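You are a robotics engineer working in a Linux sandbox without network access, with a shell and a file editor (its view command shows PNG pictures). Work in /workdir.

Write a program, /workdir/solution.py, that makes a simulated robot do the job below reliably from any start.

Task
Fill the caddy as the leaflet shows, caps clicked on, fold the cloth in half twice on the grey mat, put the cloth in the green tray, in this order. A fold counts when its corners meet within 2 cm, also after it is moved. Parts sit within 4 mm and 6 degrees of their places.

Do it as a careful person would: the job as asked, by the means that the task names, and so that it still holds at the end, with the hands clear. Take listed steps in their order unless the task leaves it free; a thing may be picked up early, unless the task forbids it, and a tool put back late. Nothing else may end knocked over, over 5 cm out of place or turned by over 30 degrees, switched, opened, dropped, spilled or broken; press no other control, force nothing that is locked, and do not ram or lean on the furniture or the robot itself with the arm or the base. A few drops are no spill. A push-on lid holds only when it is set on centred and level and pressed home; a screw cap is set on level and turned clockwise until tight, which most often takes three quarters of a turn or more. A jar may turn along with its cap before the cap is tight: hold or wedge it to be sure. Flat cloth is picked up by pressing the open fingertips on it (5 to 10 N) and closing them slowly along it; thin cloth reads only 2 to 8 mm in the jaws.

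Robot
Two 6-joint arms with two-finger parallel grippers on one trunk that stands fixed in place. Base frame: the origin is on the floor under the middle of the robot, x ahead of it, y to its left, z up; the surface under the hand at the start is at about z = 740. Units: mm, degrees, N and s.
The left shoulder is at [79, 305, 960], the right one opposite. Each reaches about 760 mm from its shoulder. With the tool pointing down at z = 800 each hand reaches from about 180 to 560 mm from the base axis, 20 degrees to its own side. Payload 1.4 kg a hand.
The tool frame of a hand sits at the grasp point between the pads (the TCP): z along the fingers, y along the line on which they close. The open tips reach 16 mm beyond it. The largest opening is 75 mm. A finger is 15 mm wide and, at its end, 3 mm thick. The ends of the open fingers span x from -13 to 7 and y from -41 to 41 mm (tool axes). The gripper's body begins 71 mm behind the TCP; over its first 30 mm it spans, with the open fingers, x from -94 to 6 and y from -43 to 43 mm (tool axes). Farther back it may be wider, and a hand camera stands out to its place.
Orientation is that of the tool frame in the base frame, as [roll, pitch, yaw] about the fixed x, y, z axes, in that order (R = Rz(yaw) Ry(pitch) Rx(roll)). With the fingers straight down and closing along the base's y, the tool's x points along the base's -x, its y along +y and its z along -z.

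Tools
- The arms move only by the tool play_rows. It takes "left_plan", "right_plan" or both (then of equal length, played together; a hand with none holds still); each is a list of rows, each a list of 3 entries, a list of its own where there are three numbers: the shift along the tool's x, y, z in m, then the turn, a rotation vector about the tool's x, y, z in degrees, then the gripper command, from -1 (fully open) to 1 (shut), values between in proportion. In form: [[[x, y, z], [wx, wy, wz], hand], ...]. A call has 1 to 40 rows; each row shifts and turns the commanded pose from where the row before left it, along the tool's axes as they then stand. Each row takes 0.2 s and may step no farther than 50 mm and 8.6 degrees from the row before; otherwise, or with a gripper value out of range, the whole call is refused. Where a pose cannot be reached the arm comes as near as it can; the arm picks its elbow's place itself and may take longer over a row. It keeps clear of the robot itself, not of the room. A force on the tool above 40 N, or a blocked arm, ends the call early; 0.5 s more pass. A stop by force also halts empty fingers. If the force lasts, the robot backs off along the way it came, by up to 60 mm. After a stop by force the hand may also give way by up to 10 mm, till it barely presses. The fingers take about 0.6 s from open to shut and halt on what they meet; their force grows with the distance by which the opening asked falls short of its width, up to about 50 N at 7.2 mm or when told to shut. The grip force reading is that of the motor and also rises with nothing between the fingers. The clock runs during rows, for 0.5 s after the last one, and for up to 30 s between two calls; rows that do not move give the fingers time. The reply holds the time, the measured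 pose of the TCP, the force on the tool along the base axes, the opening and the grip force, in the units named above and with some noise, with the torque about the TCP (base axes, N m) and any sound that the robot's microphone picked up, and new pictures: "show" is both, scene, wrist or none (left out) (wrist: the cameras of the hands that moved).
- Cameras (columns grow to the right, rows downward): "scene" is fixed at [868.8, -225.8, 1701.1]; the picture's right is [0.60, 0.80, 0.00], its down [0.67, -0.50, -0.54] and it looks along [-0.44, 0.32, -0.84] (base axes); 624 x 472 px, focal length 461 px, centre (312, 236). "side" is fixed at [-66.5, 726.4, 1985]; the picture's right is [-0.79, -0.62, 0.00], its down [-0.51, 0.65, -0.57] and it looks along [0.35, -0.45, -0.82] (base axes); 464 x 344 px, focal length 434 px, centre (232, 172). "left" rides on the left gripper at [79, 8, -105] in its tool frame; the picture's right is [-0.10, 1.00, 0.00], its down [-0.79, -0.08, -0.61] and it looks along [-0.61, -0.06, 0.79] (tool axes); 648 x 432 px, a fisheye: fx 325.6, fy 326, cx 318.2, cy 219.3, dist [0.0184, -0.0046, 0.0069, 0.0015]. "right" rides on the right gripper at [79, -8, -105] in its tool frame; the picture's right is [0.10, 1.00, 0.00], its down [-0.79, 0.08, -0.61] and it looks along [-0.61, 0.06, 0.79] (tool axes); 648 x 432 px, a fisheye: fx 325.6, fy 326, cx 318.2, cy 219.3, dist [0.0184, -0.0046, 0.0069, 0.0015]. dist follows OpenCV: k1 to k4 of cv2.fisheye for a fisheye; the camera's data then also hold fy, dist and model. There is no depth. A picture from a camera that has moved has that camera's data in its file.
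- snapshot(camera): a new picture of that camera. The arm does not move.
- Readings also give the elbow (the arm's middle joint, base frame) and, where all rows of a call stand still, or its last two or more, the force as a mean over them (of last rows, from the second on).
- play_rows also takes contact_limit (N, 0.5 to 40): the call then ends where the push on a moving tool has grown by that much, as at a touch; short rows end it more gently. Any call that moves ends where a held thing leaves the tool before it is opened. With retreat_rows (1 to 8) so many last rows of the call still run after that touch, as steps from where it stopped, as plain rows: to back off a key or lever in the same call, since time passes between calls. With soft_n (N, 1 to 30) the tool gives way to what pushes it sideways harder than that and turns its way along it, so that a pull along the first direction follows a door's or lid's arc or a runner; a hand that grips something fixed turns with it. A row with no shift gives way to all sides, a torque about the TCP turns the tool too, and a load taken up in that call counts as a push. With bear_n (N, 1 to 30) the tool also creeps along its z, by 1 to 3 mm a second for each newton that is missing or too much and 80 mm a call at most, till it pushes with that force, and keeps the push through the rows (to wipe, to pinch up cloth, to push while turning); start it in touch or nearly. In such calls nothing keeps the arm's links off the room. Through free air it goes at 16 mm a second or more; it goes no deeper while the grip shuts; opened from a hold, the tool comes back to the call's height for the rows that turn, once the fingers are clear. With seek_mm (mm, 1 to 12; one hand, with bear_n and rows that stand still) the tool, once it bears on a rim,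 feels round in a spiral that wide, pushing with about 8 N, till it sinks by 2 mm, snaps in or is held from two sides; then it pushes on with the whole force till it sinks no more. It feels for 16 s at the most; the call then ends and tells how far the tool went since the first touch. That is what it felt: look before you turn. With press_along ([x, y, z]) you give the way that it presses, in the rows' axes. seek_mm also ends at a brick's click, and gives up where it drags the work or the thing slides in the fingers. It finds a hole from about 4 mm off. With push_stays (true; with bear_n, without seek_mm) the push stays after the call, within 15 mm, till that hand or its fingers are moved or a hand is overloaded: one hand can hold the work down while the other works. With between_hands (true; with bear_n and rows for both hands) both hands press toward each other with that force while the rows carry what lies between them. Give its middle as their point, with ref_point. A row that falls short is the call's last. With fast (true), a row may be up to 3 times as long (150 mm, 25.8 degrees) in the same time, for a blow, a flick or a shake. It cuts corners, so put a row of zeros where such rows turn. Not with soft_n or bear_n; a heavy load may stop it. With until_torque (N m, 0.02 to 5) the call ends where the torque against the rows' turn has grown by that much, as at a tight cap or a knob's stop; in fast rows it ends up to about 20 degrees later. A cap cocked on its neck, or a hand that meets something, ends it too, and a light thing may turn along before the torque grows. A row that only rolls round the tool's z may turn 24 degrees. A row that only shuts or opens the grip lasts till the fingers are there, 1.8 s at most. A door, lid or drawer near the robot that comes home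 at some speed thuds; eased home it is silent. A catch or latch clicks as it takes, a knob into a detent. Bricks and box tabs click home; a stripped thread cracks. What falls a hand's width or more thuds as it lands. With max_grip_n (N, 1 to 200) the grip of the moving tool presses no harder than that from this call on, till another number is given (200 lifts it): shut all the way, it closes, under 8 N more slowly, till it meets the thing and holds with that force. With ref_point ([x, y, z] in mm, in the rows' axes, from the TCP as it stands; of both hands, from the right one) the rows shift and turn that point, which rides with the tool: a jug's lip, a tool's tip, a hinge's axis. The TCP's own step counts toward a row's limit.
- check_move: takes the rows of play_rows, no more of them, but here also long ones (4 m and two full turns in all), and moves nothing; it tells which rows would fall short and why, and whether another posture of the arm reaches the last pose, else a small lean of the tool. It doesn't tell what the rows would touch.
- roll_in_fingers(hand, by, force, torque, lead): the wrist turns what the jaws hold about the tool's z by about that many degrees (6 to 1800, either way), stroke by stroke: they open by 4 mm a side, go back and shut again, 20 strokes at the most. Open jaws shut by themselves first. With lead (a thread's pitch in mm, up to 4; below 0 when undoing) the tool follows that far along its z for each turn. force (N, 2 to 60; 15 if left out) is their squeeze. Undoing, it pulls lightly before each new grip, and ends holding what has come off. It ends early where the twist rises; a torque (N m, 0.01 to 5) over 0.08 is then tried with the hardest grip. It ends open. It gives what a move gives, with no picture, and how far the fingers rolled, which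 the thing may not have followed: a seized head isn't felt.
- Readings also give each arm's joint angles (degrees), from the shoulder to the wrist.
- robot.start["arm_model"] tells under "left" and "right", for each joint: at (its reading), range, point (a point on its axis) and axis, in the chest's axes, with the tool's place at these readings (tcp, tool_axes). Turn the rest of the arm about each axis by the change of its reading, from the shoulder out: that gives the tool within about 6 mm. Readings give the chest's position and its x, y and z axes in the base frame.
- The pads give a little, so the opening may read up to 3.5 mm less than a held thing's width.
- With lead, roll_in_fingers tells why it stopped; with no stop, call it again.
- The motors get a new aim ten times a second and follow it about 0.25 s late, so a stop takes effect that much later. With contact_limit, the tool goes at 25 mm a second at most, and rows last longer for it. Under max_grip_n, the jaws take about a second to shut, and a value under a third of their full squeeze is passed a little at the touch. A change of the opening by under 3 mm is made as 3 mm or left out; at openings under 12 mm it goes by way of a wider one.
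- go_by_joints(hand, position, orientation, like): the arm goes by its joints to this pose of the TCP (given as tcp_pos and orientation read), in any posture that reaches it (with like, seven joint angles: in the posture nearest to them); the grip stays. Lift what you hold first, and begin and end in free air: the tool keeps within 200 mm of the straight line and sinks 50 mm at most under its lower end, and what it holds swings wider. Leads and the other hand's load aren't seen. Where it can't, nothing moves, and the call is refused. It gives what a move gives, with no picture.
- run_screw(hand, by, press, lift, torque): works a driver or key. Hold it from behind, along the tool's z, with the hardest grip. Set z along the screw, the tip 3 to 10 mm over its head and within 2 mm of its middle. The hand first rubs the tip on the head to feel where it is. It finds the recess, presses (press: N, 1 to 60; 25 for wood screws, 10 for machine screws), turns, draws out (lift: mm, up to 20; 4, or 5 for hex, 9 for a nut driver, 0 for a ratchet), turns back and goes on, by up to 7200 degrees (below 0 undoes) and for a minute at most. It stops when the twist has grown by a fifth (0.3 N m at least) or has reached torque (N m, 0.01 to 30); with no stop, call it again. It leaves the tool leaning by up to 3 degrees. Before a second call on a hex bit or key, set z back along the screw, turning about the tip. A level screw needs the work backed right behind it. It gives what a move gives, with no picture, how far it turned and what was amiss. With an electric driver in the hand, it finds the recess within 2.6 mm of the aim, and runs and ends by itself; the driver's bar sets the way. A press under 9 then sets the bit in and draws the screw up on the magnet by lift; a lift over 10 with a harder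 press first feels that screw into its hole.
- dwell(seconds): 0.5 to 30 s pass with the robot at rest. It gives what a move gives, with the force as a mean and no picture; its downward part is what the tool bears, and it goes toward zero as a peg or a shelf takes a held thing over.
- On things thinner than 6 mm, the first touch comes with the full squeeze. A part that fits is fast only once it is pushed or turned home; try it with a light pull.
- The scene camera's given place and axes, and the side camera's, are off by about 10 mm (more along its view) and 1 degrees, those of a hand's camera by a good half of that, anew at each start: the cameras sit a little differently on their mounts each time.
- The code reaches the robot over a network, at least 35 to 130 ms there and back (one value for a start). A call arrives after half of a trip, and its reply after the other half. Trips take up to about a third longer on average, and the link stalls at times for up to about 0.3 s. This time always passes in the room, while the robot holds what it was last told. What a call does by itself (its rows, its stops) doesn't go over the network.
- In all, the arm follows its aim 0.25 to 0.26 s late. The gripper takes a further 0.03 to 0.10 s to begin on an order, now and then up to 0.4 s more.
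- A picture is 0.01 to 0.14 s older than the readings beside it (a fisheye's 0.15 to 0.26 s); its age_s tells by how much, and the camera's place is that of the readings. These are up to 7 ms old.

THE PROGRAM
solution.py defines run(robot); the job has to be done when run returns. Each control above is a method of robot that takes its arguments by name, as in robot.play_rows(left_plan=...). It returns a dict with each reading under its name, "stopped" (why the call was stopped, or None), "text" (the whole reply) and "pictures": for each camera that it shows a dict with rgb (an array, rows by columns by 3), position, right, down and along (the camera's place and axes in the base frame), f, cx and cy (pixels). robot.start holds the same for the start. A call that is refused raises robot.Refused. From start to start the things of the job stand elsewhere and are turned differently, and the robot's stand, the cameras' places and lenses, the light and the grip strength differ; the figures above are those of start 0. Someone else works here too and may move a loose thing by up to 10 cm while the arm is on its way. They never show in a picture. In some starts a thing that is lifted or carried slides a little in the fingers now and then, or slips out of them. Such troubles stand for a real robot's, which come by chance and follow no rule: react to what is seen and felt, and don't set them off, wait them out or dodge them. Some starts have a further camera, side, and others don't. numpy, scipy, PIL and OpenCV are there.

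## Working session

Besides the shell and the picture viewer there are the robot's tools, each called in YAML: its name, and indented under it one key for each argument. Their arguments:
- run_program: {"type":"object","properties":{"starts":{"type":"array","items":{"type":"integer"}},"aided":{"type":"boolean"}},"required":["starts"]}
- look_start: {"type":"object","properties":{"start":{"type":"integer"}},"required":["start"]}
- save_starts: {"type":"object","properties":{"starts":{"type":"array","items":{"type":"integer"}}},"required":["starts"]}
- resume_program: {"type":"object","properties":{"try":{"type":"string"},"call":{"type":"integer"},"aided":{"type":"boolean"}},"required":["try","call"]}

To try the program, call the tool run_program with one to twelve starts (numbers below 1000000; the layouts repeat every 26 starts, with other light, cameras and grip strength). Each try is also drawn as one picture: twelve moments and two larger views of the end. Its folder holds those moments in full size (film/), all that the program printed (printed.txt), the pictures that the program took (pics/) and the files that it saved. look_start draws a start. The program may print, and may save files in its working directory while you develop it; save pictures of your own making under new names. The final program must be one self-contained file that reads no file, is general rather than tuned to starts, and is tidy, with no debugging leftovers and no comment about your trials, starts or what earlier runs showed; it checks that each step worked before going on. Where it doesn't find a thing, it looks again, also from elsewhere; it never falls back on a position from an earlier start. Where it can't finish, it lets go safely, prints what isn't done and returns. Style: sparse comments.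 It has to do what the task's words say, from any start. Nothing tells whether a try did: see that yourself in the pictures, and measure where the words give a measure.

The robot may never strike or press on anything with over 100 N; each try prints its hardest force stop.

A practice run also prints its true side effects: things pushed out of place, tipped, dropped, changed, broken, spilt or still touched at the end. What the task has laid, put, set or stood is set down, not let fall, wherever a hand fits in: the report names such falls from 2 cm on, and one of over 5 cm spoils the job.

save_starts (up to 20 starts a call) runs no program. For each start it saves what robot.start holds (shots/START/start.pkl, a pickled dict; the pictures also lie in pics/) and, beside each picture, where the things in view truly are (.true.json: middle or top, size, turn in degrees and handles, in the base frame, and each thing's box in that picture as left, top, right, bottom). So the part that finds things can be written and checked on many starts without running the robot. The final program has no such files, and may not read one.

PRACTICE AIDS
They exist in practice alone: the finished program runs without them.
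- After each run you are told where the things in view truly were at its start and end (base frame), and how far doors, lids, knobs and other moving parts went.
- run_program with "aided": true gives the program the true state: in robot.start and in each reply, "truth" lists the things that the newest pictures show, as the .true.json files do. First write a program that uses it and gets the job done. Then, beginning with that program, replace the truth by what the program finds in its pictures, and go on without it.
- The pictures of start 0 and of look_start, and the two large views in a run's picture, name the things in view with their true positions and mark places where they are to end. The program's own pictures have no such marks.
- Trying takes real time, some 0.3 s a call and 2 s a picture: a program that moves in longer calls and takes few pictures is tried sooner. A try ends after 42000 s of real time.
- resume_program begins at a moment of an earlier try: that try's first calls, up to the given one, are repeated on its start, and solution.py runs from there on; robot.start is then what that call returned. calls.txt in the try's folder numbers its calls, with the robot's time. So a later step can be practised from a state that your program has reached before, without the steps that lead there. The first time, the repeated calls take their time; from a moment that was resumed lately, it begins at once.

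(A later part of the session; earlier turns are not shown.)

View /workdir/tmp/a.png

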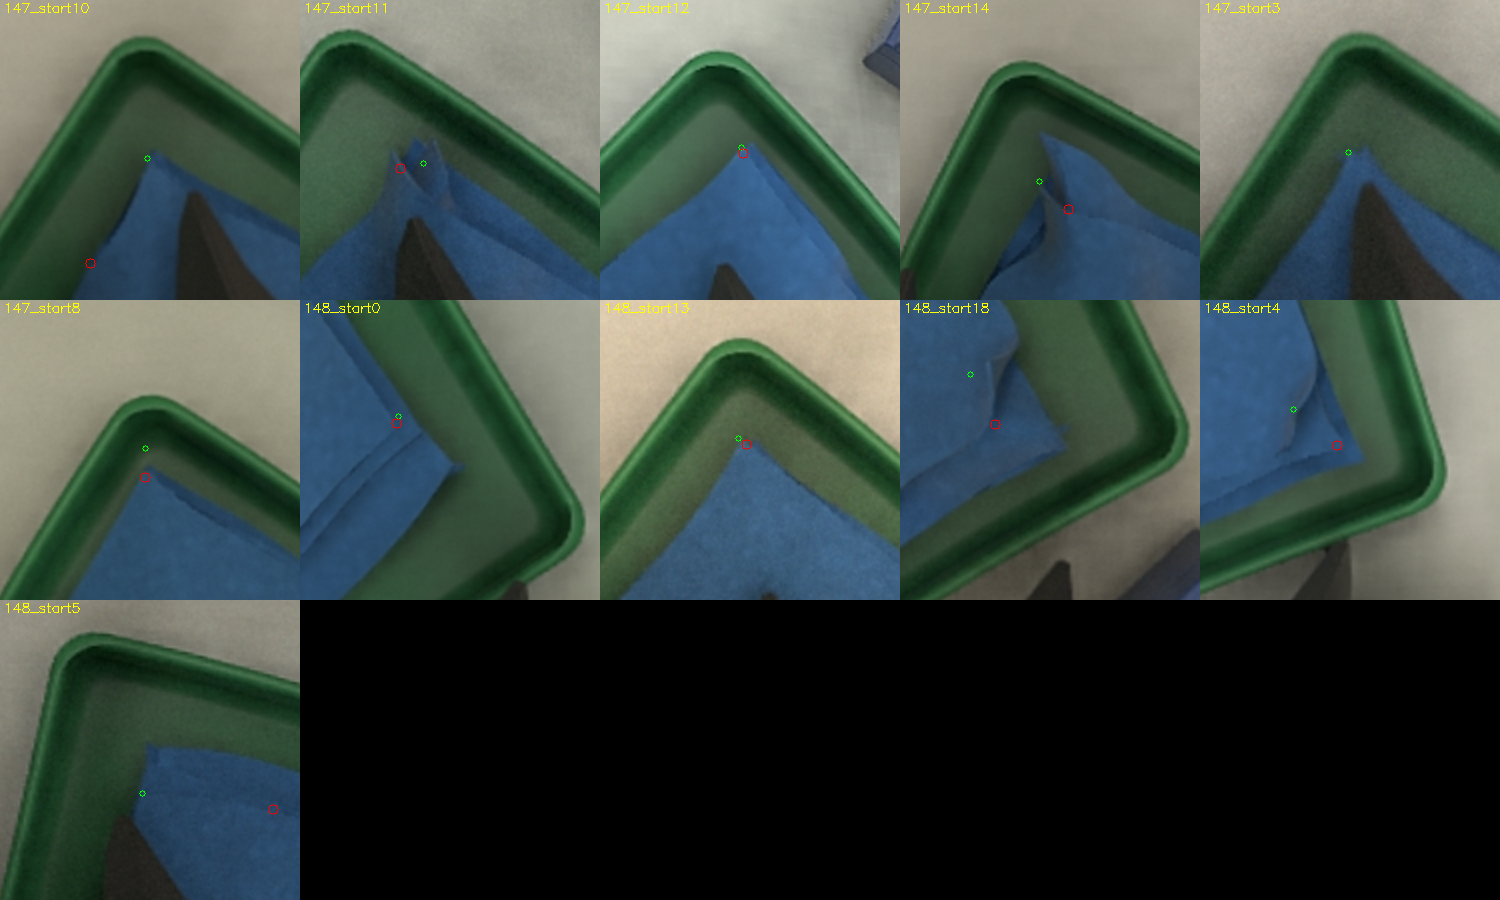

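```bash
cd /workdir; cat f2.py; python3 f2.py 140 | tail -70
```

```text
import sys,glob,re,numpy as np
rows=[]
for d in sorted(glob.glob('runs/1[2-9]?_start*')):
    r=int(d[5:8])
    if r<int(sys.argv[1]): continue
    try: L=[re.sub(' +',' ',l).strip() for l in open(d+'/out.txt',errors='ignore')]
    except: continue
    k=[i for i,l in enumerate(L) if l.startswith('inset ')]
    if not k: continue
    k=k[0]
    P=lambda l:[np.array(p.split(' c3 ')[-1].split(','),float) for p in l.split('|')[:-1]]
    try:
        pin=[l for l in L[:k] if l.startswith('pinch')][-1];end=[l for l in L[:k] if l.startswith('end ')][-1];ra=[l for l in L[:k] if l.startswith('raised')]
        laid=[l for l in L[k:] if l.startswith('laid')][0];ab=[l for l in L[k:] if l.split(' ')[0] in('above','FOLD_AGAIN','opened')][0]
        uv=lambda p:'%3d,%3d,%2d'%(round((p[0]-p[1])*.707),round((p[0]+p[1])*.707),p[2])
        e=P(end)[1]
        rows.append((P(ab)[3][2],'%-7s %s n%d tilt %2s slid %4s op %s | c0 in %3d side %3d | %-13s laid c3 %s | end c3 %s c0 %s'%(d[5:].replace('_start','/')[:7],pin.split()[1][0],len(ra),pin.split()[3],pin.split()[-3],pin.split()[-1],round(-(e[0]+e[1])*.707),round((e[0]-e[1])*.707),L[k][6:],uv(P(laid)[3]),uv(P(ab)[3]),uv(P(ab)[1]))))
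    except Exception as e: pass
for z,l in sorted(rows): print(l)
145/0   l n2 tilt  8 slid  0.5 op 2.5 | c0 in  -8 side  12 | -32 33        laid c3 -47, -8,20 | end c3 -21,-11, 5 c0   8,  8, 2
147/14  l n1 tilt  8 slid  0.4 op 2.8 | c0 in  12 side   2 | -22 29        laid c3 -40,  4,22 | end c3   1,  2, 5 c0   9,  2, 2
148/0   l n1 tilt  8 slid  0.9 op 2.3 | c0 in   6 side   6 | -26 27        laid c3 -39, -2,14 | end c3 -17, -3, 5 c0  -1,  3, 5
148/13  l n1 tilt  9 slid  2.8 op 3.4 | c0 in  12 side   2 | -27 28        laid c3 -35,  5,22 | end c3   3, -4, 5 c0   2,  8, 3
146/12  l n1 tilt  9 slid  1.3 op 2.3 | c0 in  13 side   0 | -23 25        laid c3 -30, -4,10 | end c3   8,  4, 6 c0   8, -3, 5
145/5   r n1 tilt  9 slid  1.4 op 3.0 | c0 in   6 side  12 | -24 27        laid c3 -36, -5,18 | end c3 -23, -4, 7 c0 -11,  2, 5
148/22  r n1 tilt 28 slid -1.6 op 2.7 | c0 in  10 side   3 | -31 15        laid c3 -35, -8,11 | end c3 -19, -4, 7 c0 -11,  5, 5
145/12  l n1 tilt  9 slid -0.3 op 2.0 | c0 in  11 side   2 | -28 24        laid c3 -35, -6,15 | end c3 -17, -1, 9 c0   4, -1, 5
145/23  r n1 tilt 22 slid -1.9 op 3.4 | c0 in   6 side   6 | -20 28        laid c3 -33, -1,14 | end c3 -23, -3, 9 c0   6,  0, 5
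146/3   l n1 tilt  8 slid -0.9 op 2.8 | c0 in   9 side   4 | -25 25        laid c3 -35, -4,15 | end c3  -4, -2, 9 c0   0,  3, 5
146/4   l n2 tilt  8 slid -1.0 op 3.0 | c0 in  -2 side  21 | -34 31        laid c3 -46,-11,20 | end c3  -5, -8, 9 c0  -1, 17, 3
147/1   r n2 tilt 15 slid  0.9 op 2.3 | c0 in  -2 side   5 | -33 34        laid c3 -47,-11,16 | end c3 -25, -8, 9 c0   3,  7, 0
148/15  l n1 tilt  8 slid -0.1 op 2.9 | c0 in  10 side  10 | -24 26        laid c3 -40,  0,14 | end c3  -6,  0, 9 c0   7, 11, 1
148/5   r n1 tilt  9 slid  1.2 op 2.3 | c0 in  13 side   3 | -25 27        laid c3 -37,  1,16 | end c3 -23,  1, 9 c0 -15,  2, 3
147/10  l n1 tilt  9 slid  0.3 op 2.8 | c0 in  11 side   2 | -26 25        laid c3 -37, -1,11 | end c3 -21, -1,10 c0 -11,  1, 4
147/12  l n1 tilt  9 slid  0.1 op 2.0 | c0 in   8 side   4 | -24 25        laid c3 -36, -5,13 | end c3 -21,  1,10 c0   1,  1, 6
147/3   l n1 tilt  9 slid -0.2 op 2.8 | c0 in  12 side   4 | -25 25        laid c3 -39, -2,13 | end c3 -23, -2,10 c0 -12, -1, 5
147/8   l n1 tilt  8 slid  0.2 op 2.6 | c0 in  10 side   0 | -24 24        laid c3 -36, -4,15 | end c3 -10, -3,10 c0  -9, -2, 6
148/2   l n1 tilt  9 slid -0.2 op 2.9 | c0 in  13 side   1 | -24 25        laid c3 -33, -2,11 | end c3 -18, -3,10 c0  -9, -2, 7
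148/23  r n1 tilt 24 slid  2.4 op 4.1 | c0 in   4 side   9 | -22 28        laid c3 -36,  1,19 | end c3  -4, -1,10 c0  23,-16, 0
145/14  l n1 tilt  9 slid -0.3 op 2.2 | c0 in  10 side   4 | -27 25        laid c3 -38, -3,10 | end c3 -24, -1,11 c0   1,  0, 6
146/14  l n1 tilt  8 slid  0.4 op 2.8 | c0 in   6 side   6 | -26 25        laid c3 -35, -2,11 | end c3  -5, -2,11 c0   2,  4, 9
147/11  l n1 tilt  9 slid  0.1 op 2.8 | c0 in  10 side   1 | -24 24        laid c3 -33, -1,14 | end c3 -15, -2,12 c0  -7,  1, 9
147/13  l n1 tilt  9 slid  0.4 op 3.4 | c0 in   9 side   2 | -26 27        laid c3 -37, -6,14 | end c3 -13, -3,12 c0   6,  1, 1
141/4   l n3 tilt  8 slid -0.5 op 3.6 | c0 in  20 side   1 | -33 36        laid c3 -47, -6,11 | end c3 -17, -6,13 c0  16, -8,10
145/3   l n1 tilt  8 slid -0.3 op 3.1 | c0 in   8 side   4 | -24 24        laid c3 -30,  0,11 | end c3  -8,  4,13 c0   0,  7,10
141/12  l n2 tilt  8 slid -0.1 op 3.5 | c0 in   1 side   3 | -34 34        laid c3 -45, -6, 9 | end c3 -13, -1,15 c0   2, -2, 4
141/3   l n2 tilt  8 slid  0.1 op 3.6 | c0 in   1 side  -1 | -33 33        laid c3 -43, -2, 8 | end c3 -16, -4,15 c0   8,-12, 6
145/4   l n1 tilt 11 slid -0.9 op 2.5 | c0 in  11 side   2 | -26 25        laid c3 -35, -1, 5 | end c3 -28,  1,15 c0  13,  3, 0
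146/5   r n1 tilt  9 slid  3.2 op 3.5 | c0 in  10 side  -4 | -26 28        laid c3 -40, -4, 9 | end c3 -10,  0,16 c0 -11,-12, 4
145/18  l n1 tilt 17 slid  1.6 op 3.3 | c0 in  13 side   4 | -23 26        laid c3 -33, -1,11 | end c3  -9,  5,17 c0  13,  4, 0
146/0   l n1 tilt  9 slid  3.5 op 3.8 | c0 in   2 side   4 | -24 28        laid c3 -32,-11,10 | end c3  -7,  0,17 c0  21,  2, 0
148/18  l n1 tilt 14 slid  2.8 op 2.6 | c0 in  11 side   1 | -29 27        laid c3 -42, -2, 9 | end c3 -21,  3,17 c0   3, -1, 4
148/4   l n1 tilt  9 slid  0.7 op 3.6 | c0 in   8 side   1 | -28 24        laid c3 -36, -2, 6 | end c3 -15,  2,17 c0  -9,  1, 4
141/0   l n1 tilt  8 slid -3.7 op 3.6 | c0 in   6 side   2 | -13 41        laid c3 -35, 20,16 | end c3 -13,  8,18 c0   4,  8, 3
141/14  l n1 tilt  8 slid  2.3 op 6.0 | c0 in  10 side   1 | -19 45        laid c3 -30, 31,23 | end c3   8, -9,19 c0   8,-14, 6
141/18  l n1 tilt 12 slid -0.5 op 3.0 | c0 in  13 side   2 | -17 46        laid c3 -34, 28,17 | end c3  -1, -7,21 c0  -4,-29, 0
```

```bash
cd /workdir && grep -a pinch runs/148_start13/out.txt runs/148_start4/out.txt | cut -c1-150; cat > t61.py <<'EOF'
from off import *
b=bench('148_start13','fold-once');c=b.ends[b.left];way=heading(-135)
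t=b.astride(b.peeler,c,way,1,35,2);print(slant(t),t.R[:,2]@way,t.R[2,0],THICK)
L=load('runs/148_start13/log.pkl')
for n,name,kw,r in L[104:113]:
    b.left.read(r);T=b.left.tool();print(n,'%.1f'%slant(T),np.degrees(T.R[2,:2]),b.tip(b.left)-c,b.left.opening)
EOF
python3 t61.py
```

```text
runs/148_start13/out.txt:     pinch left tilt 1 z 0.6 1.1 -> 0.9 inner slid 3.1 opening 2.0
runs/148_start13/out.txt:     pinch right tilt 5 z -1.8 1.0 -> 0.8 inner slid 3.2 opening 1.7
runs/148_start13/out.txt:     pinch left tilt 9 z 0.0 2.6 -> 1.6 inner slid 2.8 opening 3.4
runs/148_start13/out.txt:     pinch right tilt 21 z 0.8 -0.0 -> 1.0 inner slid -20.6 opening 13.3
runs/148_start4/out.txt:     pinch left tilt 2 z -0.9 -0.3 -> -0.0 inner slid 2.3 opening 2.3
runs/148_start4/out.txt:     pinch right tilt 1 z -0.2 0.5 -> 0.6 inner slid 1.0 opening 1.9
runs/148_start4/out.txt:     pinch left tilt 9 z -1.1 1.7 -> 0.7 inner slid 0.7 opening 3.6
runs/148_start4/out.txt:     pinch right tilt 26 z 0.3 -0.7 -> -0.7 inner slid -23.6 opening 2.1
3.0744076811898027 0.05363279100419799 -6.692403251642882e-20 {1: 1.5, 2: 2.2, 4: 3.3}
104 29.0 [-27.61  -3.08] [48.06 62.63 67.67] 36.0
105 42.5 [-38.68   0.45] [39.41 77.82 65.93] 36.0
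106 42.8 [-38.91   0.37] [39.43 77.06 65.19] 36.0
107 42.8 [-38.91   0.37] [39.45 77.47 65.19] 36.0
108 42.8 [-38.91   0.3 ] [39.42 76.26 65.69] 36.0
109 42.9 [-38.98   0.44] [40.53 76.64 66.4 ] 43.2
110 42.9 [-39.02   0.93] [ 25.44 123.21 117.98] 43.2
111 26.8 [-20.88 -15.22] [ 40.14  83.93 121.54] 43.2
112 27.0 [-21.07 -15.2 ] [ 40.48  84.92 122.06] 75.1
```

```bash
cd /workdir && cat > t62.py <<'EOF'
from off import *
import re
rows=[]
for d in sorted(glob.glob(sys.argv[1])):
    run=d.split('/')[1];txt=open(d+'/out.txt',errors='ignore').read()
    m=re.findall(r'laid\d+\s+(\d+)',txt)
    if len(m)<2 or not glob.glob(d+'/ck_*fold-once*'): continue
    b=bench(run,'fold-once');n0=int(m[1]);arm=b.peeler;tr={};s='%-7s'%run.replace('_start','/')
    across=unit(b.ends[b.right]-b.ends[b.left]);out=unit(across+np.cross(UP,across));F=np.array([out,np.cross(UP,out),UP])
    for n,name,kw,r in load(d+'/log.pkl'):
        for t in r.get('truth') or []: tr[t['name']]=t
        if n0<=n<=n0+6 and n!=n0+3:
            mm=tr['grey mat']['top'];C=(b.mat*flat(mm[0],mm[1],MAT).inv()).carry(np.array(tr['cloth']['own_corners'],float));C=np.roll(C,-b.c0,0)
            arm.read(r);T=arm.tool();f=T.carry(TIP+np.array([[0,1,0],[0,-1,0]])*arm.opening/2);f=f[np.argmin(f@out)];o=level(C[2])
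            a,c=F@(f-o),F@(C[3]-o)
            if n==n0: s+=' op%.1f v%3.0f'%(arm.opening,c[1]-a[1])
            s+=' |%3.0f,%2.0f'%(c[0]-a[0],c[2])+(' f%3.0f,%2.0f'%(a[0],a[2]) if n in(n0,n0+5) else '')
    rows.append((c[2],s))
for _,s in sorted(rows): print(s)
EOF
python3 t62.py 'runs/14[5678]_start*'
```

```text
145/0   op2.5 v -8 | -3,21 f-44,10 | 19, 9 | -9, 6 |-11, 6 |-10, 5 f-11, 4 | -9, 6
147/14  op2.8 v -3 | -5,23 f-35,13 | 13, 7 |  7, 6 |  6, 3 |  7, 3 f -6, 5 | 12, 6
148/13  op3.1 v  2 | -2,23 f-33,11 | 38,14 | 14, 7 | 13, 6 | 15, 5 f-12, 4 | 18, 6
146/12  op2.0 v -3 |  1,11 f-31,11 | 12,26 | 17, 7 | 16, 5 | 17, 5 f -9, 5 | 17, 7
145/5   op2.3 v -7 | -0,19 f-36,11 | 12, 7 |-12, 8 |-11, 6 |-11, 6 f-11, 3 |-13, 8
148/22  op2.7 v  0 |  0,12 f-34,11 | 13, 9 | -9, 8 |-10, 8 | -8, 9 f-10, 2 | -6, 8
145/12  op2.0 v -1 | -2,16 f-33,11 | 19,10 | -9,10 | -9,11 | -8,11 f -9, 6 | -7,10
145/23  op2.2 v -3 |  1,15 f-34,11 | 10, 9 |-12,10 |-11, 9 |-11, 8 f-10, 3 |-11,10
146/3   op2.8 v -4 | -2,16 f-32,11 | 12,10 |  4, 8 |  5, 2 |  6, 2 f -8, 4 |  7,10
146/4   op2.9 v -7 | -2,21 f-43,10 | 30,15 |  8, 6 |  9, 6 |  9, 6 f-12, 4 |  6,10
147/1   op2.3 v -4 | -1,17 f-47,10 | 17,15 |-17,10 |-15,10 |-15,10 f-12, 3 |-15,10
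148/15  op2.9 v -3 | -2,15 f-37, 9 | 26,11 |  3, 8 |  4, 3 |  5, 3 f-10, 6 |  7,10
148/5   op2.3 v -3 |  2,17 f-39,12 | 14,10 |-12,10 |-10,10 |-10,10 f-13, 3 | -9,10
147/10  op2.8 v -2 | -1,12 f-37, 9 | 13,11 | -9,11 |-10, 8 | -9, 8 f-11, 4 | -9,11
147/12  op2.0 v -2 | -1,14 f-35,10 | 11,11 | -8,11 | -8, 9 | -8, 9 f-13, 6 | -4,11
147/3   op2.5 v -2 | -2,14 f-37, 9 | 12,12 |-13,11 |-13,10 |-12,10 f-11, 4 |-12,11
147/8   op2.6 v -4 |  0,16 f-36,10 | 17,11 |  3, 7 |  2, 3 |  3, 3 f-12, 4 |  5,11
148/2   op2.6 v -2 |  0,12 f-34,10 | 17,12 | -5,12 | -6, 6 | -6, 6 f-11, 4 | -6,11
148/23  op2.2 v -1 |  0,20 f-36,11 | 15,23 |  9, 9 | 10, 3 |  9, 3 f-14, 3 | 10,11
145/14  op2.2 v  0 | -2,11 f-36, 9 |  9,12 |-16,12 |-17,12 |-16,12 f -7, 5 |-15,12
146/14  op2.8 v -0 |  0,12 f-35,12 | 13,10 |  2, 7 |  3, 4 |  4, 3 f -7, 5 |  5,12
147/11  op2.4 v -3 | -1,15 f-31,10 | 18,12 | -1, 7 | -1, 3 | -0, 3 f-13, 6 | -1,13
147/13  op2.4 v -3 | -1,15 f-37, 8 | 15,12 | -1, 8 | -3, 3 | -2, 3 f-11, 4 |  1,13
145/3   op2.8 v  1 | -0,12 f-29,11 | 16,20 |  1,10 |  2, 3 |  3, 3 f-10, 5 |  3,14
145/4   op2.5 v  1 | -0, 6 f-35, 8 | -1, 9 |-16,16 |-20,16 |-19,16 f -9, 3 |-16,16
148/0   op2.3 v -1 | -1,15 f-38, 9 | 21, 8 | -4, 7 | -5, 5 | -5, 4 f-12, 3 | -6,16
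146/5   op2.3 v -5 | -1,10 f-39,12 | -1, 6 |  6, 9 |  9, 2 |  8, 2 f-11, 3 |  1,17
145/18  op3.0 v  0 |  1,12 f-33,13 |  8,18 |  3,14 |  6, 4 |  6, 4 f -9, 6 |  2,18
146/0   op3.6 v-10 |  2,11 f-34,12 | 14,20 |  6,15 |  9, 9 | 10, 9 f-10, 5 |  3,18
148/18  op2.6 v  2 | -1,10 f-41,11 | -3,15 | -3, 8 | -4, 4 | -3, 3 f-10, 5 | -8,18
148/4   op3.2 v  3 | -0, 7 f-36, 8 |  4,17 |  2, 5 |  2, 3 |  3, 3 f-12, 4 | -3,18
```

```bash
cd /workdir && ./uv.sh 147 freed patted | grep -v STUCK | cut -c1-200; ./uv.sh 146 freed pat A B C| cut -c1-230;  ./uv.sh 148 stack gripped lifted down freed | grep -E "^(0|4|5|18|2|15|22):" | cut -c1-250; grep -n "pat(" runs/147_start3/solution.py | cut -c1-150;  grep -n "K('pats'" runs/147_start3/solution.py
```

```text
1: truth1 F1 1,-13|-0,4 freed 269,-74,20|241,-90,5|249,-75,16 S280/280 patted 262,-74,20|236,-88,4|243,-69,19 S273/273
3: truth1 F1 -6,-11|-9,2 freed 0,-8,4|0,-8,2|-1,-5,7 S9/8 patted 3,-7,1|4,-6,-1|1,-8,4 S9/8
8: truth1 F1 -7,-7|-5,5 freed -2,1,9|1,1,9|-1,1,11 S11/3 patted -1,1,7|2,1,6|0,4,8 S9/4
10: truth1 F1 -6,-9|-8,2 freed 2,-1,10|2,-2,8|-1,1,12 S12/4 patted 4,0,7|4,-1,6|2,1,9 S9/4
11: truth1 F1 -6,-8|-10,1 freed -2,-4,10|0,1,9|-4,9,12 S15/13 patted 1,10,12|-1,-1,8|-2,15,16 S22/16
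12: truth1 F1 -3,-8|-12,9 freed 5,2,5|4,1,3|3,4,6 S8/5 patted 9,12,3|8,11,1|8,15,5 S18/17
13: truth1 F1 -5,-8|-9,1 freed 256,-23,-6|244,-30,-9|247,-17,-9 S257/257 patted 259,-24,-6|244,-30,-9|253,-10,-9 S260/260
14: truth1 F1 -7,-10|-7,5 freed 10,6,25|1,4,9|-4,8,9 S28/15 patted 12,6,14|2,1,1|4,13,12 S20/14
0: pitch27,actsACC F1 1,-4|-2,7 freed 282,-1,22|254,9,6|269,20,28 S283/282 patted 280,1,6|249,17,0|260,21,26 S280/280
3: pitch27,actsCCA F1 -4,-9|-9,4 freed 3,1,12|0,1,6|-3,1,15 S15/6 patted 4,2,10|1,1,5|-1,4,11 S12/4
4: pitch27,actsBCC F1 11,-20|-13,-1 freed 6,-3,4|4,-13,5|-1,-2,11 S14/13 patted 11,5,-1|9,-12,4|7,3,2 S18/17
5: pitch27,actsCCA F1 -10,-4|-8,6 freed -7,-3,3|-4,1,2|-21,7,17 S28/23 patted -6,-4,3|-3,0,2|-18,7,16 S25/19
12: pitch27,actsBCC F1 -9,-9|-8,4
14: pitch27,actsACC F1 0,-9|-5,3 freed 3,4,24|4,0,18|-4,1,22 S25/9 patted 4,9,15|7,1,8|-2,5,13 S18/10
0: d(0,8,11,14) F1 0,-8|-9,4 stack -1,4,5|1,-6,7|-6,4,7 S12/12 gripped -5,1,3|-4,1,1|-9,1,10 S14/9 lifted -13,2,8|-4,0,0|-19,4,6 S20/19 down -16,5,4|-4,0,1|-23,5,6 S25/24 freed -15,5,4|-4,-1,7|-23,6,5 S23/23
2: F1 -9,-10|-9,2 stack -9,-2,7|-5,-5,7|-18,-3,10 S21/19 gripped -11,0,3|-4,0,2|-16,1,14 S21/16 STUCK a pose was out of reach
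4: F1 -5,-7|-5,6 stack -4,1,7|1,1,9|-10,4,18 S21/11 gripped -3,0,3|4,-1,1|-21,-1,20 S31/24 lifted -4,0,1|1,0,2|-28,1,15 S31/28 down -4,0,3|3,0,2|-25,2,18 S32/27 freed 0,1,3|6,0,2|-18,3,21 S31/24
5: d(0,8,11,14) F1 -7,-11|-9,-3 stack -3,6,3|-3,-7,3|-6,6,8 S14/13 gripped -6,1,3|-5,1,2|-7,1,6 S9/7 lifted -6,1,1|-5,1,0|-13,4,7 S16/14 down -6,0,2|-5,1,1|-13,7,5 S15/14 freed -4,3,2|-2,-2,2|-11,8,4 S15/14
15: F1 0,-14|-7,-1 stack 7,11,1|6,-6,7|-6,0,9 S19/18 gripped 11,-1,10|8,-1,0|-4,1,25 S28/14 STUCK a pose was out of reach
18: F1 -7,-9|-9,4 stack 3,-10,4|2,1,4|-10,-7,15 S19/14 gripped 0,0,15|1,-1,1|-27,7,32 S42/29 lifted -6,0,15|0,0,2|-37,9,21 S44/39 down -1,1,12|1,1,2|-34,10,19 S40/36 freed 1,-6,17|1,-6,6|-27,8,19 S34/31
22: F1 -5,-9|-9,4 stack -6,8,5|-1,-1,5|-5,6,9 S12/11 gripped -5,1,2|-1,0,1|-4,0,4 S6/5 STUCK a pose was out of reach
1986:    def pat(self, arm, spot, out, force=3.5, shift=0 * UP):
2228:            self.pat(self.right, top - 28 * out + 4 * UP, out, K('fs', 1.), shift * min(1, 18 / norm(shift)))
2326:            self.pat(arm, spot - back * way + 3 * UP, way)
2325:        for back in K('pats', (20,)):
```

```bash
cd /workdir && grep -ah "short" runs/14[0-9]_start*/text.txt | cut -c1-420 | head -8; python3 f1.py 140 | awk '{print}' | cut -c1-150 | head -5; grep -ah "pinch" runs/14[5-8]_start*/out.txt | awk '{print $NF}' | sort -n | uniq -c | head -14 | tr '\n' ';'; grep -a -A22 "^bottle" runs/148_start24/out.txt | head -40 | cut -c1-140
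```

```text
182 play_rows {'right_plan': 11} 393.9 None ['right hand out of reach, approached as far as the arm can: row 8 (row 8: the arm would meet the other arm; short by 6.0 mm and 1.0 degrees)']
172 play_rows {'right_plan': 11} 393.3 None ['right hand out of reach, approached as far as the arm can: row 11 (row 11: the arm would meet the other arm; short by 5.0 mm and 1.0 degrees)']
216 play_rows {'right_plan': 11} 465.1 None ['right hand out of reach, approached as far as the arm can: row 10 (row 10: the arm would meet the other arm; short by 5.0 mm and 1.0 degrees)']
156 play_rows {'right_plan': 4} 363.2 None ["right hand out of reach, approached as far as the arm can: row 1 (row 1: the arm can't take that pose from this posture; short by 0.0 mm and 3.0 degrees)"]
141/0 | L t7 z -1.0 1.2 s4.7 =1.9 | R t2 z 1.7 2.2 s3.7 =1.9 > 1.9 1.9 -3,-6,2|-6,7,10
145/0 | L t7 z -0.9 1.3 s4.1 =2.1 | R t2 z 1.6 2.0 s4.9 =1.9 > 1.9 1.9 3,-10,2|-7,3,10
146/0 | L t7 z -1.0 1.2 s5.3 =1.7 | R t2 z 1.3 2.0 s2.9 =1.9 > 1.7 1.9 1,-4,1|-2,7,10
148/0 | L t7 z -1.0 1.3 s6.1 =1.9 | R t2 z 1.2 2.0 s3.9 =1.9 > 1.7 1.9 0,-8,2|-9,4,10
147/1 | L t30 z -2.2 -0.8 s6.1 =1.6 | R t3 z -2.0 -0.6 s0.1 =1.7 > 1.3 1.7 1,-13,15|-0,4,2
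     13 0.0;      1 1.2;      2 1.5;      7 1.6;     13 1.7;      4 1.8;     19 1.9;      9 2.0;      3 2.1;      4 2.2;      7 2.3;      3 2.4;      8 2.5;      8 2.6;bottle 0 79
    refit bottle 0.70 moved [-1.7 -1.4 -0.2] err [-1.5 -0.5  0.5] tilt 0
   take left tilt 42 q5 32 q6 -45 cost 7 True
    refit bottle 0.91 moved [1.5 1.7 0.2] err [0.  1.2 0.7] tilt 0
   gripped 36.4 of 36.5 miss [ 0.9 -1.4 -0.6]
   put cost 4 left tilt 42 q5 -4 q6 3
   hold 0.94 [-0.7  0.1  0.3] [-0.6 -0.3  0.5] 36.4
    refit caddy 0.84 moved [0.4 0.  0.5] err [0.5 0.8 1. ] tilt 0
   hold 0.73 [-0.7  0.1  0.2] [-0.5 -0.4  0.5] 36.4
    refit caddy 0.89 moved [-0.5 -0.4  0.3] err [-0.   0.5  1.3] tilt 0
   miss [ 1.6 -1.7 -2.3] skew 0.4
   hold 0.80 [-1.   0.1  0.2] [-0.4 -0.3  0.4] 36.4
    refit caddy 0.90 moved [-0.5  0.3 -0.2] err [-0.5  0.8  1. ] tilt 0
   miss [-1.8  0.6 -1.2] skew 0.6
   hold 0.76 [-0.7  0.2  0.2] [-0.3 -0.4  0.3] 36.4
    refit caddy 0.91 moved [0.6 0.4 0.1] err [0.1 1.2 1.1] tilt 0
   miss [0.5 0.2 0.8] skew 0.7
   dip [-1.1  2.3 17. ] 2.9
   dip [-1.6  1.3 17.1] 3.1
   dip [-1.9  1.4 16.9] 3.5
   dip [-1.9  2.1 17. ] 3.5
   dip [-1.6  0.8 16.9] 3.6
   dip [-1.5  1.5 16.8] 3.8
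```

```bash
cd /workdir && grep -a -A60 "^bottle" runs/148_start24/out.txt | tail -n +24 | cut -c1-110; grep -n "RING\|^BOTTLE\|^DECK\|FLOOR" src/b_shapes.py | cut -c1-220; for d in runs/147_start* runs/148_start*; do echo -n "${d#runs/}: "; sed -n '/^bottle 0/,/^bottle 1/p' $d/out.txt | grep -aE "dip|lowered" | awk '/dip/{printf "%s ",$NF} /lowered/{$1="";printf "L%s ",$0}' | sed -E 's/ +/ /g'; echo; done | grep -v ': $' | cut -c1-200
```

```text
   put cost 4 left tilt 42 q5 -5 q6 3
   slid? 0.54 -> 0.66
   hold 0.54 [ 2.1 -1.5  0.1] [ 0.5  0.1 -0.5] 35.6
    refit caddy 0.89 moved [-0.2 -0.2  0.2] err [-0.1  1.   1.3] tilt 0
   miss [ 4.5 -0.  -2.9] skew 1.5
   slid? 0.58 -> 0.81
   hold 0.81 [-0. -0.  0.] [0. 0. 0.] 35.6
    refit caddy 0.90 moved [-0.  -0.1  0. ] err [-0.2  0.9  1.4] tilt 0
   miss [ 1.3 -0.9  0.3] skew 4.8
   hold 0.70 [-0.   0.2 -0. ] [ 0.2 -0.2 -0.2] 35.6
    refit caddy 0.90 moved [-0.1  0.2 -0.3] err [-0.3  1.1  1.1] tilt 0
   miss [-0.6 -0.4 -0.4] skew 0.4
   dip [ 0.6  2.8 17.5] 2.3
   dip [-0.8 -0.5 14.1] 5.9
   dip [-1.6 -0.6 13. ] 7.3
   lowered [ 2.5 -2.3 13.1]
   lowered [ 6.9 -5.9  8.9]
   lowered [ 7.  -4.4  9.1]
   put cost 4 left tilt 47 q5 -12 q6 13
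   slid? 0.51 -> 0.80
   hold 0.80 [0. 0. 0.] [0. 0. 0.] 35.6
    refit caddy 0.87 moved [ 0.1 -0.   0.1] err [-0.2  1.1  1.2] tilt 0
   miss [ 14.4  -6.9 -12.3] skew 26.4
   put cost inf left tilt 73 q5 -69 q6 134
   STUCK the bottle does not go in 129
147_start1: -1.4 4.6 7.2 L [ 3.4 -3. 3.1] 
147_start10: 3.0 6.1 9.8 L [-1.6 -2.1 1.2] 
147_start11: 2.1 6.1 10.9 L [0.7 1.8 1.2] 
147_start12: 0.6 7.0 9.9 L [1.8 1.4 3.4] 
147_start13: 2.1 4.4 8.6 L [ 0.3 -2.5 2.7] 
147_start14: 3.1 6.1 10.9 L [ 1.7 -0.3 1.9] 
147_start3: 3.0 5.2 10.9 L [-1.8 -1.8 2.7] 
147_start8: 2.0 5.5 8.6 L [1.1 5.2 3.9] 
147_start9: -1.4 8.1 7.8 L [ 7.6 -0.6 3.7] 
148_start0: 2.6 5.3 8.5 L [-0.9 -0.4 6.4] L [-1.2 0.5 0.7] 
148_start1: 3.0 6.7 12.0 L [-0.9 -1.5 2.4] L [-1.4 -1.7 1.1] 
148_start13: 3.9 6.3 10.8 L [-0.5 0.5 4.7] L [-0.5 -0.5 4. ] 
148_start18: 0.3 3.3 7.1 L [ 3.6 -1.1 11.5] L [ 3.9 -1.7 2.9] 
148_start2: 0.9 8.8 13.9 L [-1.7 -0.8 1.7] L [-2. -0.4 0.6] 
148_start20: 3.0 4.7 8.5 L [1.1 0.4 7.1] L [-0. 0.6 3. ] 
148_start24: 2.9 3.1 3.5 3.5 3.6 3.8 2.3 5.9 7.3 L [ 2.5 -2.3 13.1] L [ 6.9 -5.9 8.9] L [ 7. -4.4 9.1] 
148_start4: 7.5 9.7 11.7 L [-1.2 -0.4 5. ] L [-1.8 -1. 3.7] 
```

```bash
cd /workdir && grep -n "RING\b\|^BOTTLE\|DECK" src/*.py | cut -c1-260 | head -8; cat > t63.py <<'EOF'
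from off import *
run=sys.argv[1];lo,hi=map(int,sys.argv[3:5]);name=sys.argv[2];tr={}
for n,_,kw,r in load(f'runs/{run}/log.pkl'):
    for t in r.get('truth') or []: tr[t['name']]=t
    if lo<=n<=hi:
        t=[v for k,v in tr.items() if name in k][0];c=[v for k,v in tr.items() if 'caddy' in k][0]
        if n==lo: print(t,c)
        g=lambda t:np.array(t.get('centre') or t.get('top'),float)
        print(n,g(t)-g(c),t.get('tilt') or t.get('up') or t.get('axis'),g(c),c.get('turn'),r.get('left_ft_force'))
EOF
python3 t63.py 148_start24 bottle 98 124 | cut -c1-520
```

```text
src/f_things.py:4:FLOOR, DECK, HOLE_DEPTH = 4., 20., 40.
src/f_things.py:5:POCKET, RING = np.array([-27., -20., FLOOR]), np.array([61., -20., FLOOR])
src/f_things.py:71:BOTTLE = Shape(lathe([(0, 18.25), (76, 18.25), (87, 10.3)], ('free', None)), [rod(0, 82, 18.25), rod(82, 102, 11), rod(102, 117, 7)],
src/f_things.py:76:    rim(rectangle(-90, 90, 10, 50, 46), 5, -1), rim(circle(*RING[:2], DECK, 20.3), 9), rim(rectangle(-84, 30, -44.5, 4.5, DECK), 5),
src/f_things.py:77:    rim(rectangle(-90, 90, -50, 40, DECK), 5, -1)])),
src/f_things.py:78:    [box(-90, 90, 10, 50, 0, 46), box(-90, 90, -50, 10, 0, DECK)],
src/i_plan.py:189:            return Seat(self.caddy, [Pose(RING)], DECK - FLOOR)
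src/i_plan.py:192:                                 for lean, height in zip(leans, heights)], DECK - FLOOR, leans / 6 + heights / 4)
{'name': 'board spray bottle', 'centre': [464.0, 150.0, 825.0], 'size': [38.0, 38.0, 116.0], 'yaw': -51.0, 'tilt': 13, 'foot_top_z': [764.0, 886.0]} {'name': 'marker caddy', 'centre': [494.0, 211.0, 763.0], 'size': [180.0, 100.0, 46.0], 'yaw': -103.0, 'tilt': 0, 'foot_top_z': [740.0, 786.0]}
98 [-30. -61.  62.] 13 [494. 211. 763.] None [2.3, -0.3, -1.5]
99 [-32. -61.  60.] 13 [494. 211. 763.] None [1.4, -0.5, -0.8]
100 [-30. -61.  61.] 13 [494. 211. 763.] None [-2.2, 0.8, -0.1]
101 [-30. -61.  61.] 13 [494. 211. 763.] None [-0.7, 0.3, -0.5]
102 [-16. -65.  42.] 31 [494. 211. 763.] None [-2.2, 0.6, -0.7]
103 [-16. -66.  42.] 32 [494. 211. 763.] None [-5.0, 2.4, 2.8]
104 [-16. -66.  42.] 33 [494. 211. 763.] None [-4.6, 2.6, 7.2]
105 [-16. -66.  42.] 33 [494. 211. 763.] None [-8.4, 1.8, 6.8]
106 [-16. -66.  42.] 34 [494. 211. 763.] None [2.0, -0.7, 4.1]
107 [-15. -67.  42.] 35 [494. 211. 763.] None [-10.2, 5.2, 7.4]
108 [-16. -66.  43.] 35 [494. 211. 763.] None [-1.3, 0.5, -0.6]
109 [-15. -67.  55.] 34 [494. 211. 763.] None [0.5, -0.7, -2.7]
110 [-18. -64.  54.] 33 [494. 211. 763.] None [1.8, -0.7, -1.1]
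111 [-18. -64.  54.] 33 [494. 211. 763.] None [1.7, -0.8, -1.1]
112 [-16. -63.  53.] 32 [494. 211. 763.] None [-0.3, -0.4, 0.1]
113 [-15. -64.  54.] 31 [494. 211. 763.] None [-2.7, 1.6, 0.0]
114 [-15. -64.  52.] 32 [494. 211. 763.] None [-1.4, 1.4, 0.0]
115 [-15. -64.  52.] 32 [494. 211. 763.] None [-1.7, 1.2, -0.2]
116 [-19. -64.  55.] 28 [494. 211. 763.] None [3.4, -1.3, -1.5]
117 [-17. -64.  54.] 28 [494. 211. 763.] None [-6.8, 1.5, 0.2]
118 [-17. -64.  54.] 28 [494. 211. 763.] None [-2.1, 0.4, -1.0]
119 [-15. -65.  47.] 28 [494. 211. 763.] None [-2.1, -0.1, -0.5]
120 [-16. -69.  43.] 32 [494. 211. 763.] None [-3.7, 2.1, 1.9]
121 [-16. -69.  42.] 34 [494. 211. 763.] None [-4.4, 1.7, 4.3]
122 [-19. -61.  46.] 23 [494. 211. 763.] None [3.1, -1.7, -1.9]
123 [-15. -63.  42.] 31 [494. 211. 763.] None [-3.9, 1.3, 5.3]
124 [-15. -63.  42.] 31 [494. 211. 763.] None [0.1, -0.4, 3.2]
```

```bash
cd /workdir && sed -n '60,80p' src/f_things.py | cut -c1-260; sed -n '/^def fit/,/^class\|^def [a-eg-z]/p' src/d_view.py src/f_things.py | head -70; cat > t64.py <<'EOF'
from off import *
run='148_start24';d='runs/'+run
L=[n for n,name,kw,r in load(d+'/log.pkl') if name!='start' and r['pictures']];print(L[-9:])
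fs=sorted(glob.glob(d+'/pics/*_left.png'),key=lambda f:int(f.split('/')[-1].split('_')[0]))[-5:]
ims=[cv2.imread(f)[0:400,130:510] for f in fs[:2]+fs[3:]];cv2.imwrite('tmp/a.png',np.hstack(ims))
EOF
python3 t64.py; ls runs/148_start24 | grep -v jpg
```

```text
        return min(solid.at(pose).bottom() for solid in self.solids)

    def outline(self, eye):
        sight = eye - self.edges[:, 0]
        return self.edges[np.sum(sight * self.edges[:, 3], 1) * np.sum(sight * self.edges[:, 4], 1) < 0, :3]


MARKER = Shape(np.r_[lathe([(0, 8.5), (21.5, 8.5)], ('free', 'white')), lathe([(79.5, 8.6), (99, 8.6)], ('white', None)),
                     lathe([(102, 7), (110, 7), (121, 3)], (None, None))],
               [rod(0, 100, 8.5), rod(100, 113, 7), rod(113, MARKER_LENGTH, 4)], np.r_[beads(0, 112, 9), beads(110, MARKER_LENGTH, 5)])
CAP = Shape(lathe([(.4, 10), (CAP_LENGTH - .4, 10)], ('free', 'free')), [rod(.4, CAP_LENGTH - .4, 10)], beads(0, CAP_LENGTH, 10))
BOTTLE = Shape(lathe([(0, 18.25), (76, 18.25), (87, 10.3)], ('free', None)), [rod(0, 82, 18.25), rod(82, 102, 11), rod(102, 117, 7)],
               np.r_[beads(0, 90, 18.25), beads(88, 117, 10)])
ERASER = Shape(brick(54.3, 21.9, 29.8), [box(-54.5, 54.5, -22.2, 22.2, 0, 30)],
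               np.array([[x, y, 15.5, 15.5] for x in np.linspace(-42, 42, 6) for y in (-9, 9)]))
CADDY = Shape(painted(np.concatenate([rim(circle(*hole, 9.5, 16), 9) for hole in HOLES.values()] + [
    rim(rectangle(-90, 90, 10, 50, 46), 5, -1), rim(circle(*RING[:2], DECK, 20.3), 9), rim(rectangle(-84, 30, -44.5, 4.5, DECK), 5),
    rim(rectangle(-90, 90, -50, 40, DECK), 5, -1)])),
    [box(-90, 90, 10, 50, 0, 46), box(-90, 90, -50, 10, 0, DECK)],
    np.array([[x, y, 20., 20.] for x in np.linspace(-75, 75, 7) for y in (-34, 0, 34)]))
TRAY = Shape(brick(101, 101, 30), [box(97, 102, -102, 102, 0, 30).at(flat(0, 0, 0, yaw)) for yaw in (0, 90, 180, 270)], np.array([[0, 0, 15., 15.]]))
def fit(shape, pose, views, spread, reaches=(8, 4, 2), others=(), held=False, about=None, alike=()):
    """Moves a shape onto its edges in the views; returns its pose and the share of its outline that was found, -1 if none is in sight.

    Edges are left out where other solids hide them, or where solids of a like colour stand behind them."""
    x, spread, about = np.zeros(7), np.r_[spread, BLOOM], pose.p if about is None else about
    moved = lambda x: Pose(about + x[:3], turn(x[3:6])) * pose.shifted(-about)
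    reaches, spare = list(reaches), 3
    while reaches:
        reach, terms, expected = reaches[0], [], 0
        for view in views:
            frame = view.tool if held else Pose()
            where = frame * moved(x)
            eye = where.inv().carry(view.pose.p[None])[0]
            outline = shape.outline(eye)
            outline = outline[view.sees(where.carry(outline[:, 0])) & ~hidden(outline[:, 0], eye, shape.solids, -.7)]
            points = where.carry(outline[:, 0])
            outline = outline[~hidden(points, view.pose.p, others, 2) & ~hidden(points, 2 * points - view.pose.p, alike, 2)]
            if len(outline):
                uv, normal, strength = view.edges(placed(outline, where), reach)
                good = strength > .025
                terms.append((view, frame, outline[good, 0], uv[good], normal[good], np.minimum(strength[good] / .12, 1)))
                expected += len(outline)
        if expected < 12:
            return pose, -1.
        misses = lambda x: np.concatenate([np.sum((view.pixels((frame * moved(x)).carry(points)) - uv) * normal, 1) + x[6]
                                           for view, frame, points, uv, normal, _ in terms])
        trust, before = np.concatenate([term[-1] for term in terms]), misses(x)
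        for leeway in (.6 * reach, .4 * reach, .3 * reach):
            miss = misses(x)
            weight = trust / (1 + (miss / leeway) ** 2) / .7
            J = np.stack([misses(x + 1e-3 * e) - miss for e in np.eye(7)], 1) * weight[:, None] / 1e-3
            x -= np.linalg.solve(J.T @ J + np.diag(spread ** -2), J.T @ (weight * miss) + x / spread ** 2)
        if spare and np.sum(np.abs(misses(x) - before) > .5 * reach) > .2 * expected:
            spare -= 1
        else:
            reaches.pop(0)
    return moved(x), float(np.sum(np.abs(misses(x)) < 1.2) / expected)


def tint(colour, name):
[84, 91, 93, 96, 101, 111, 115, 118, 128]
calls.txt
film
film.png
log.pkl
out.txt
pics
printed.txt
solution.py
states.pkl
text.txt
```

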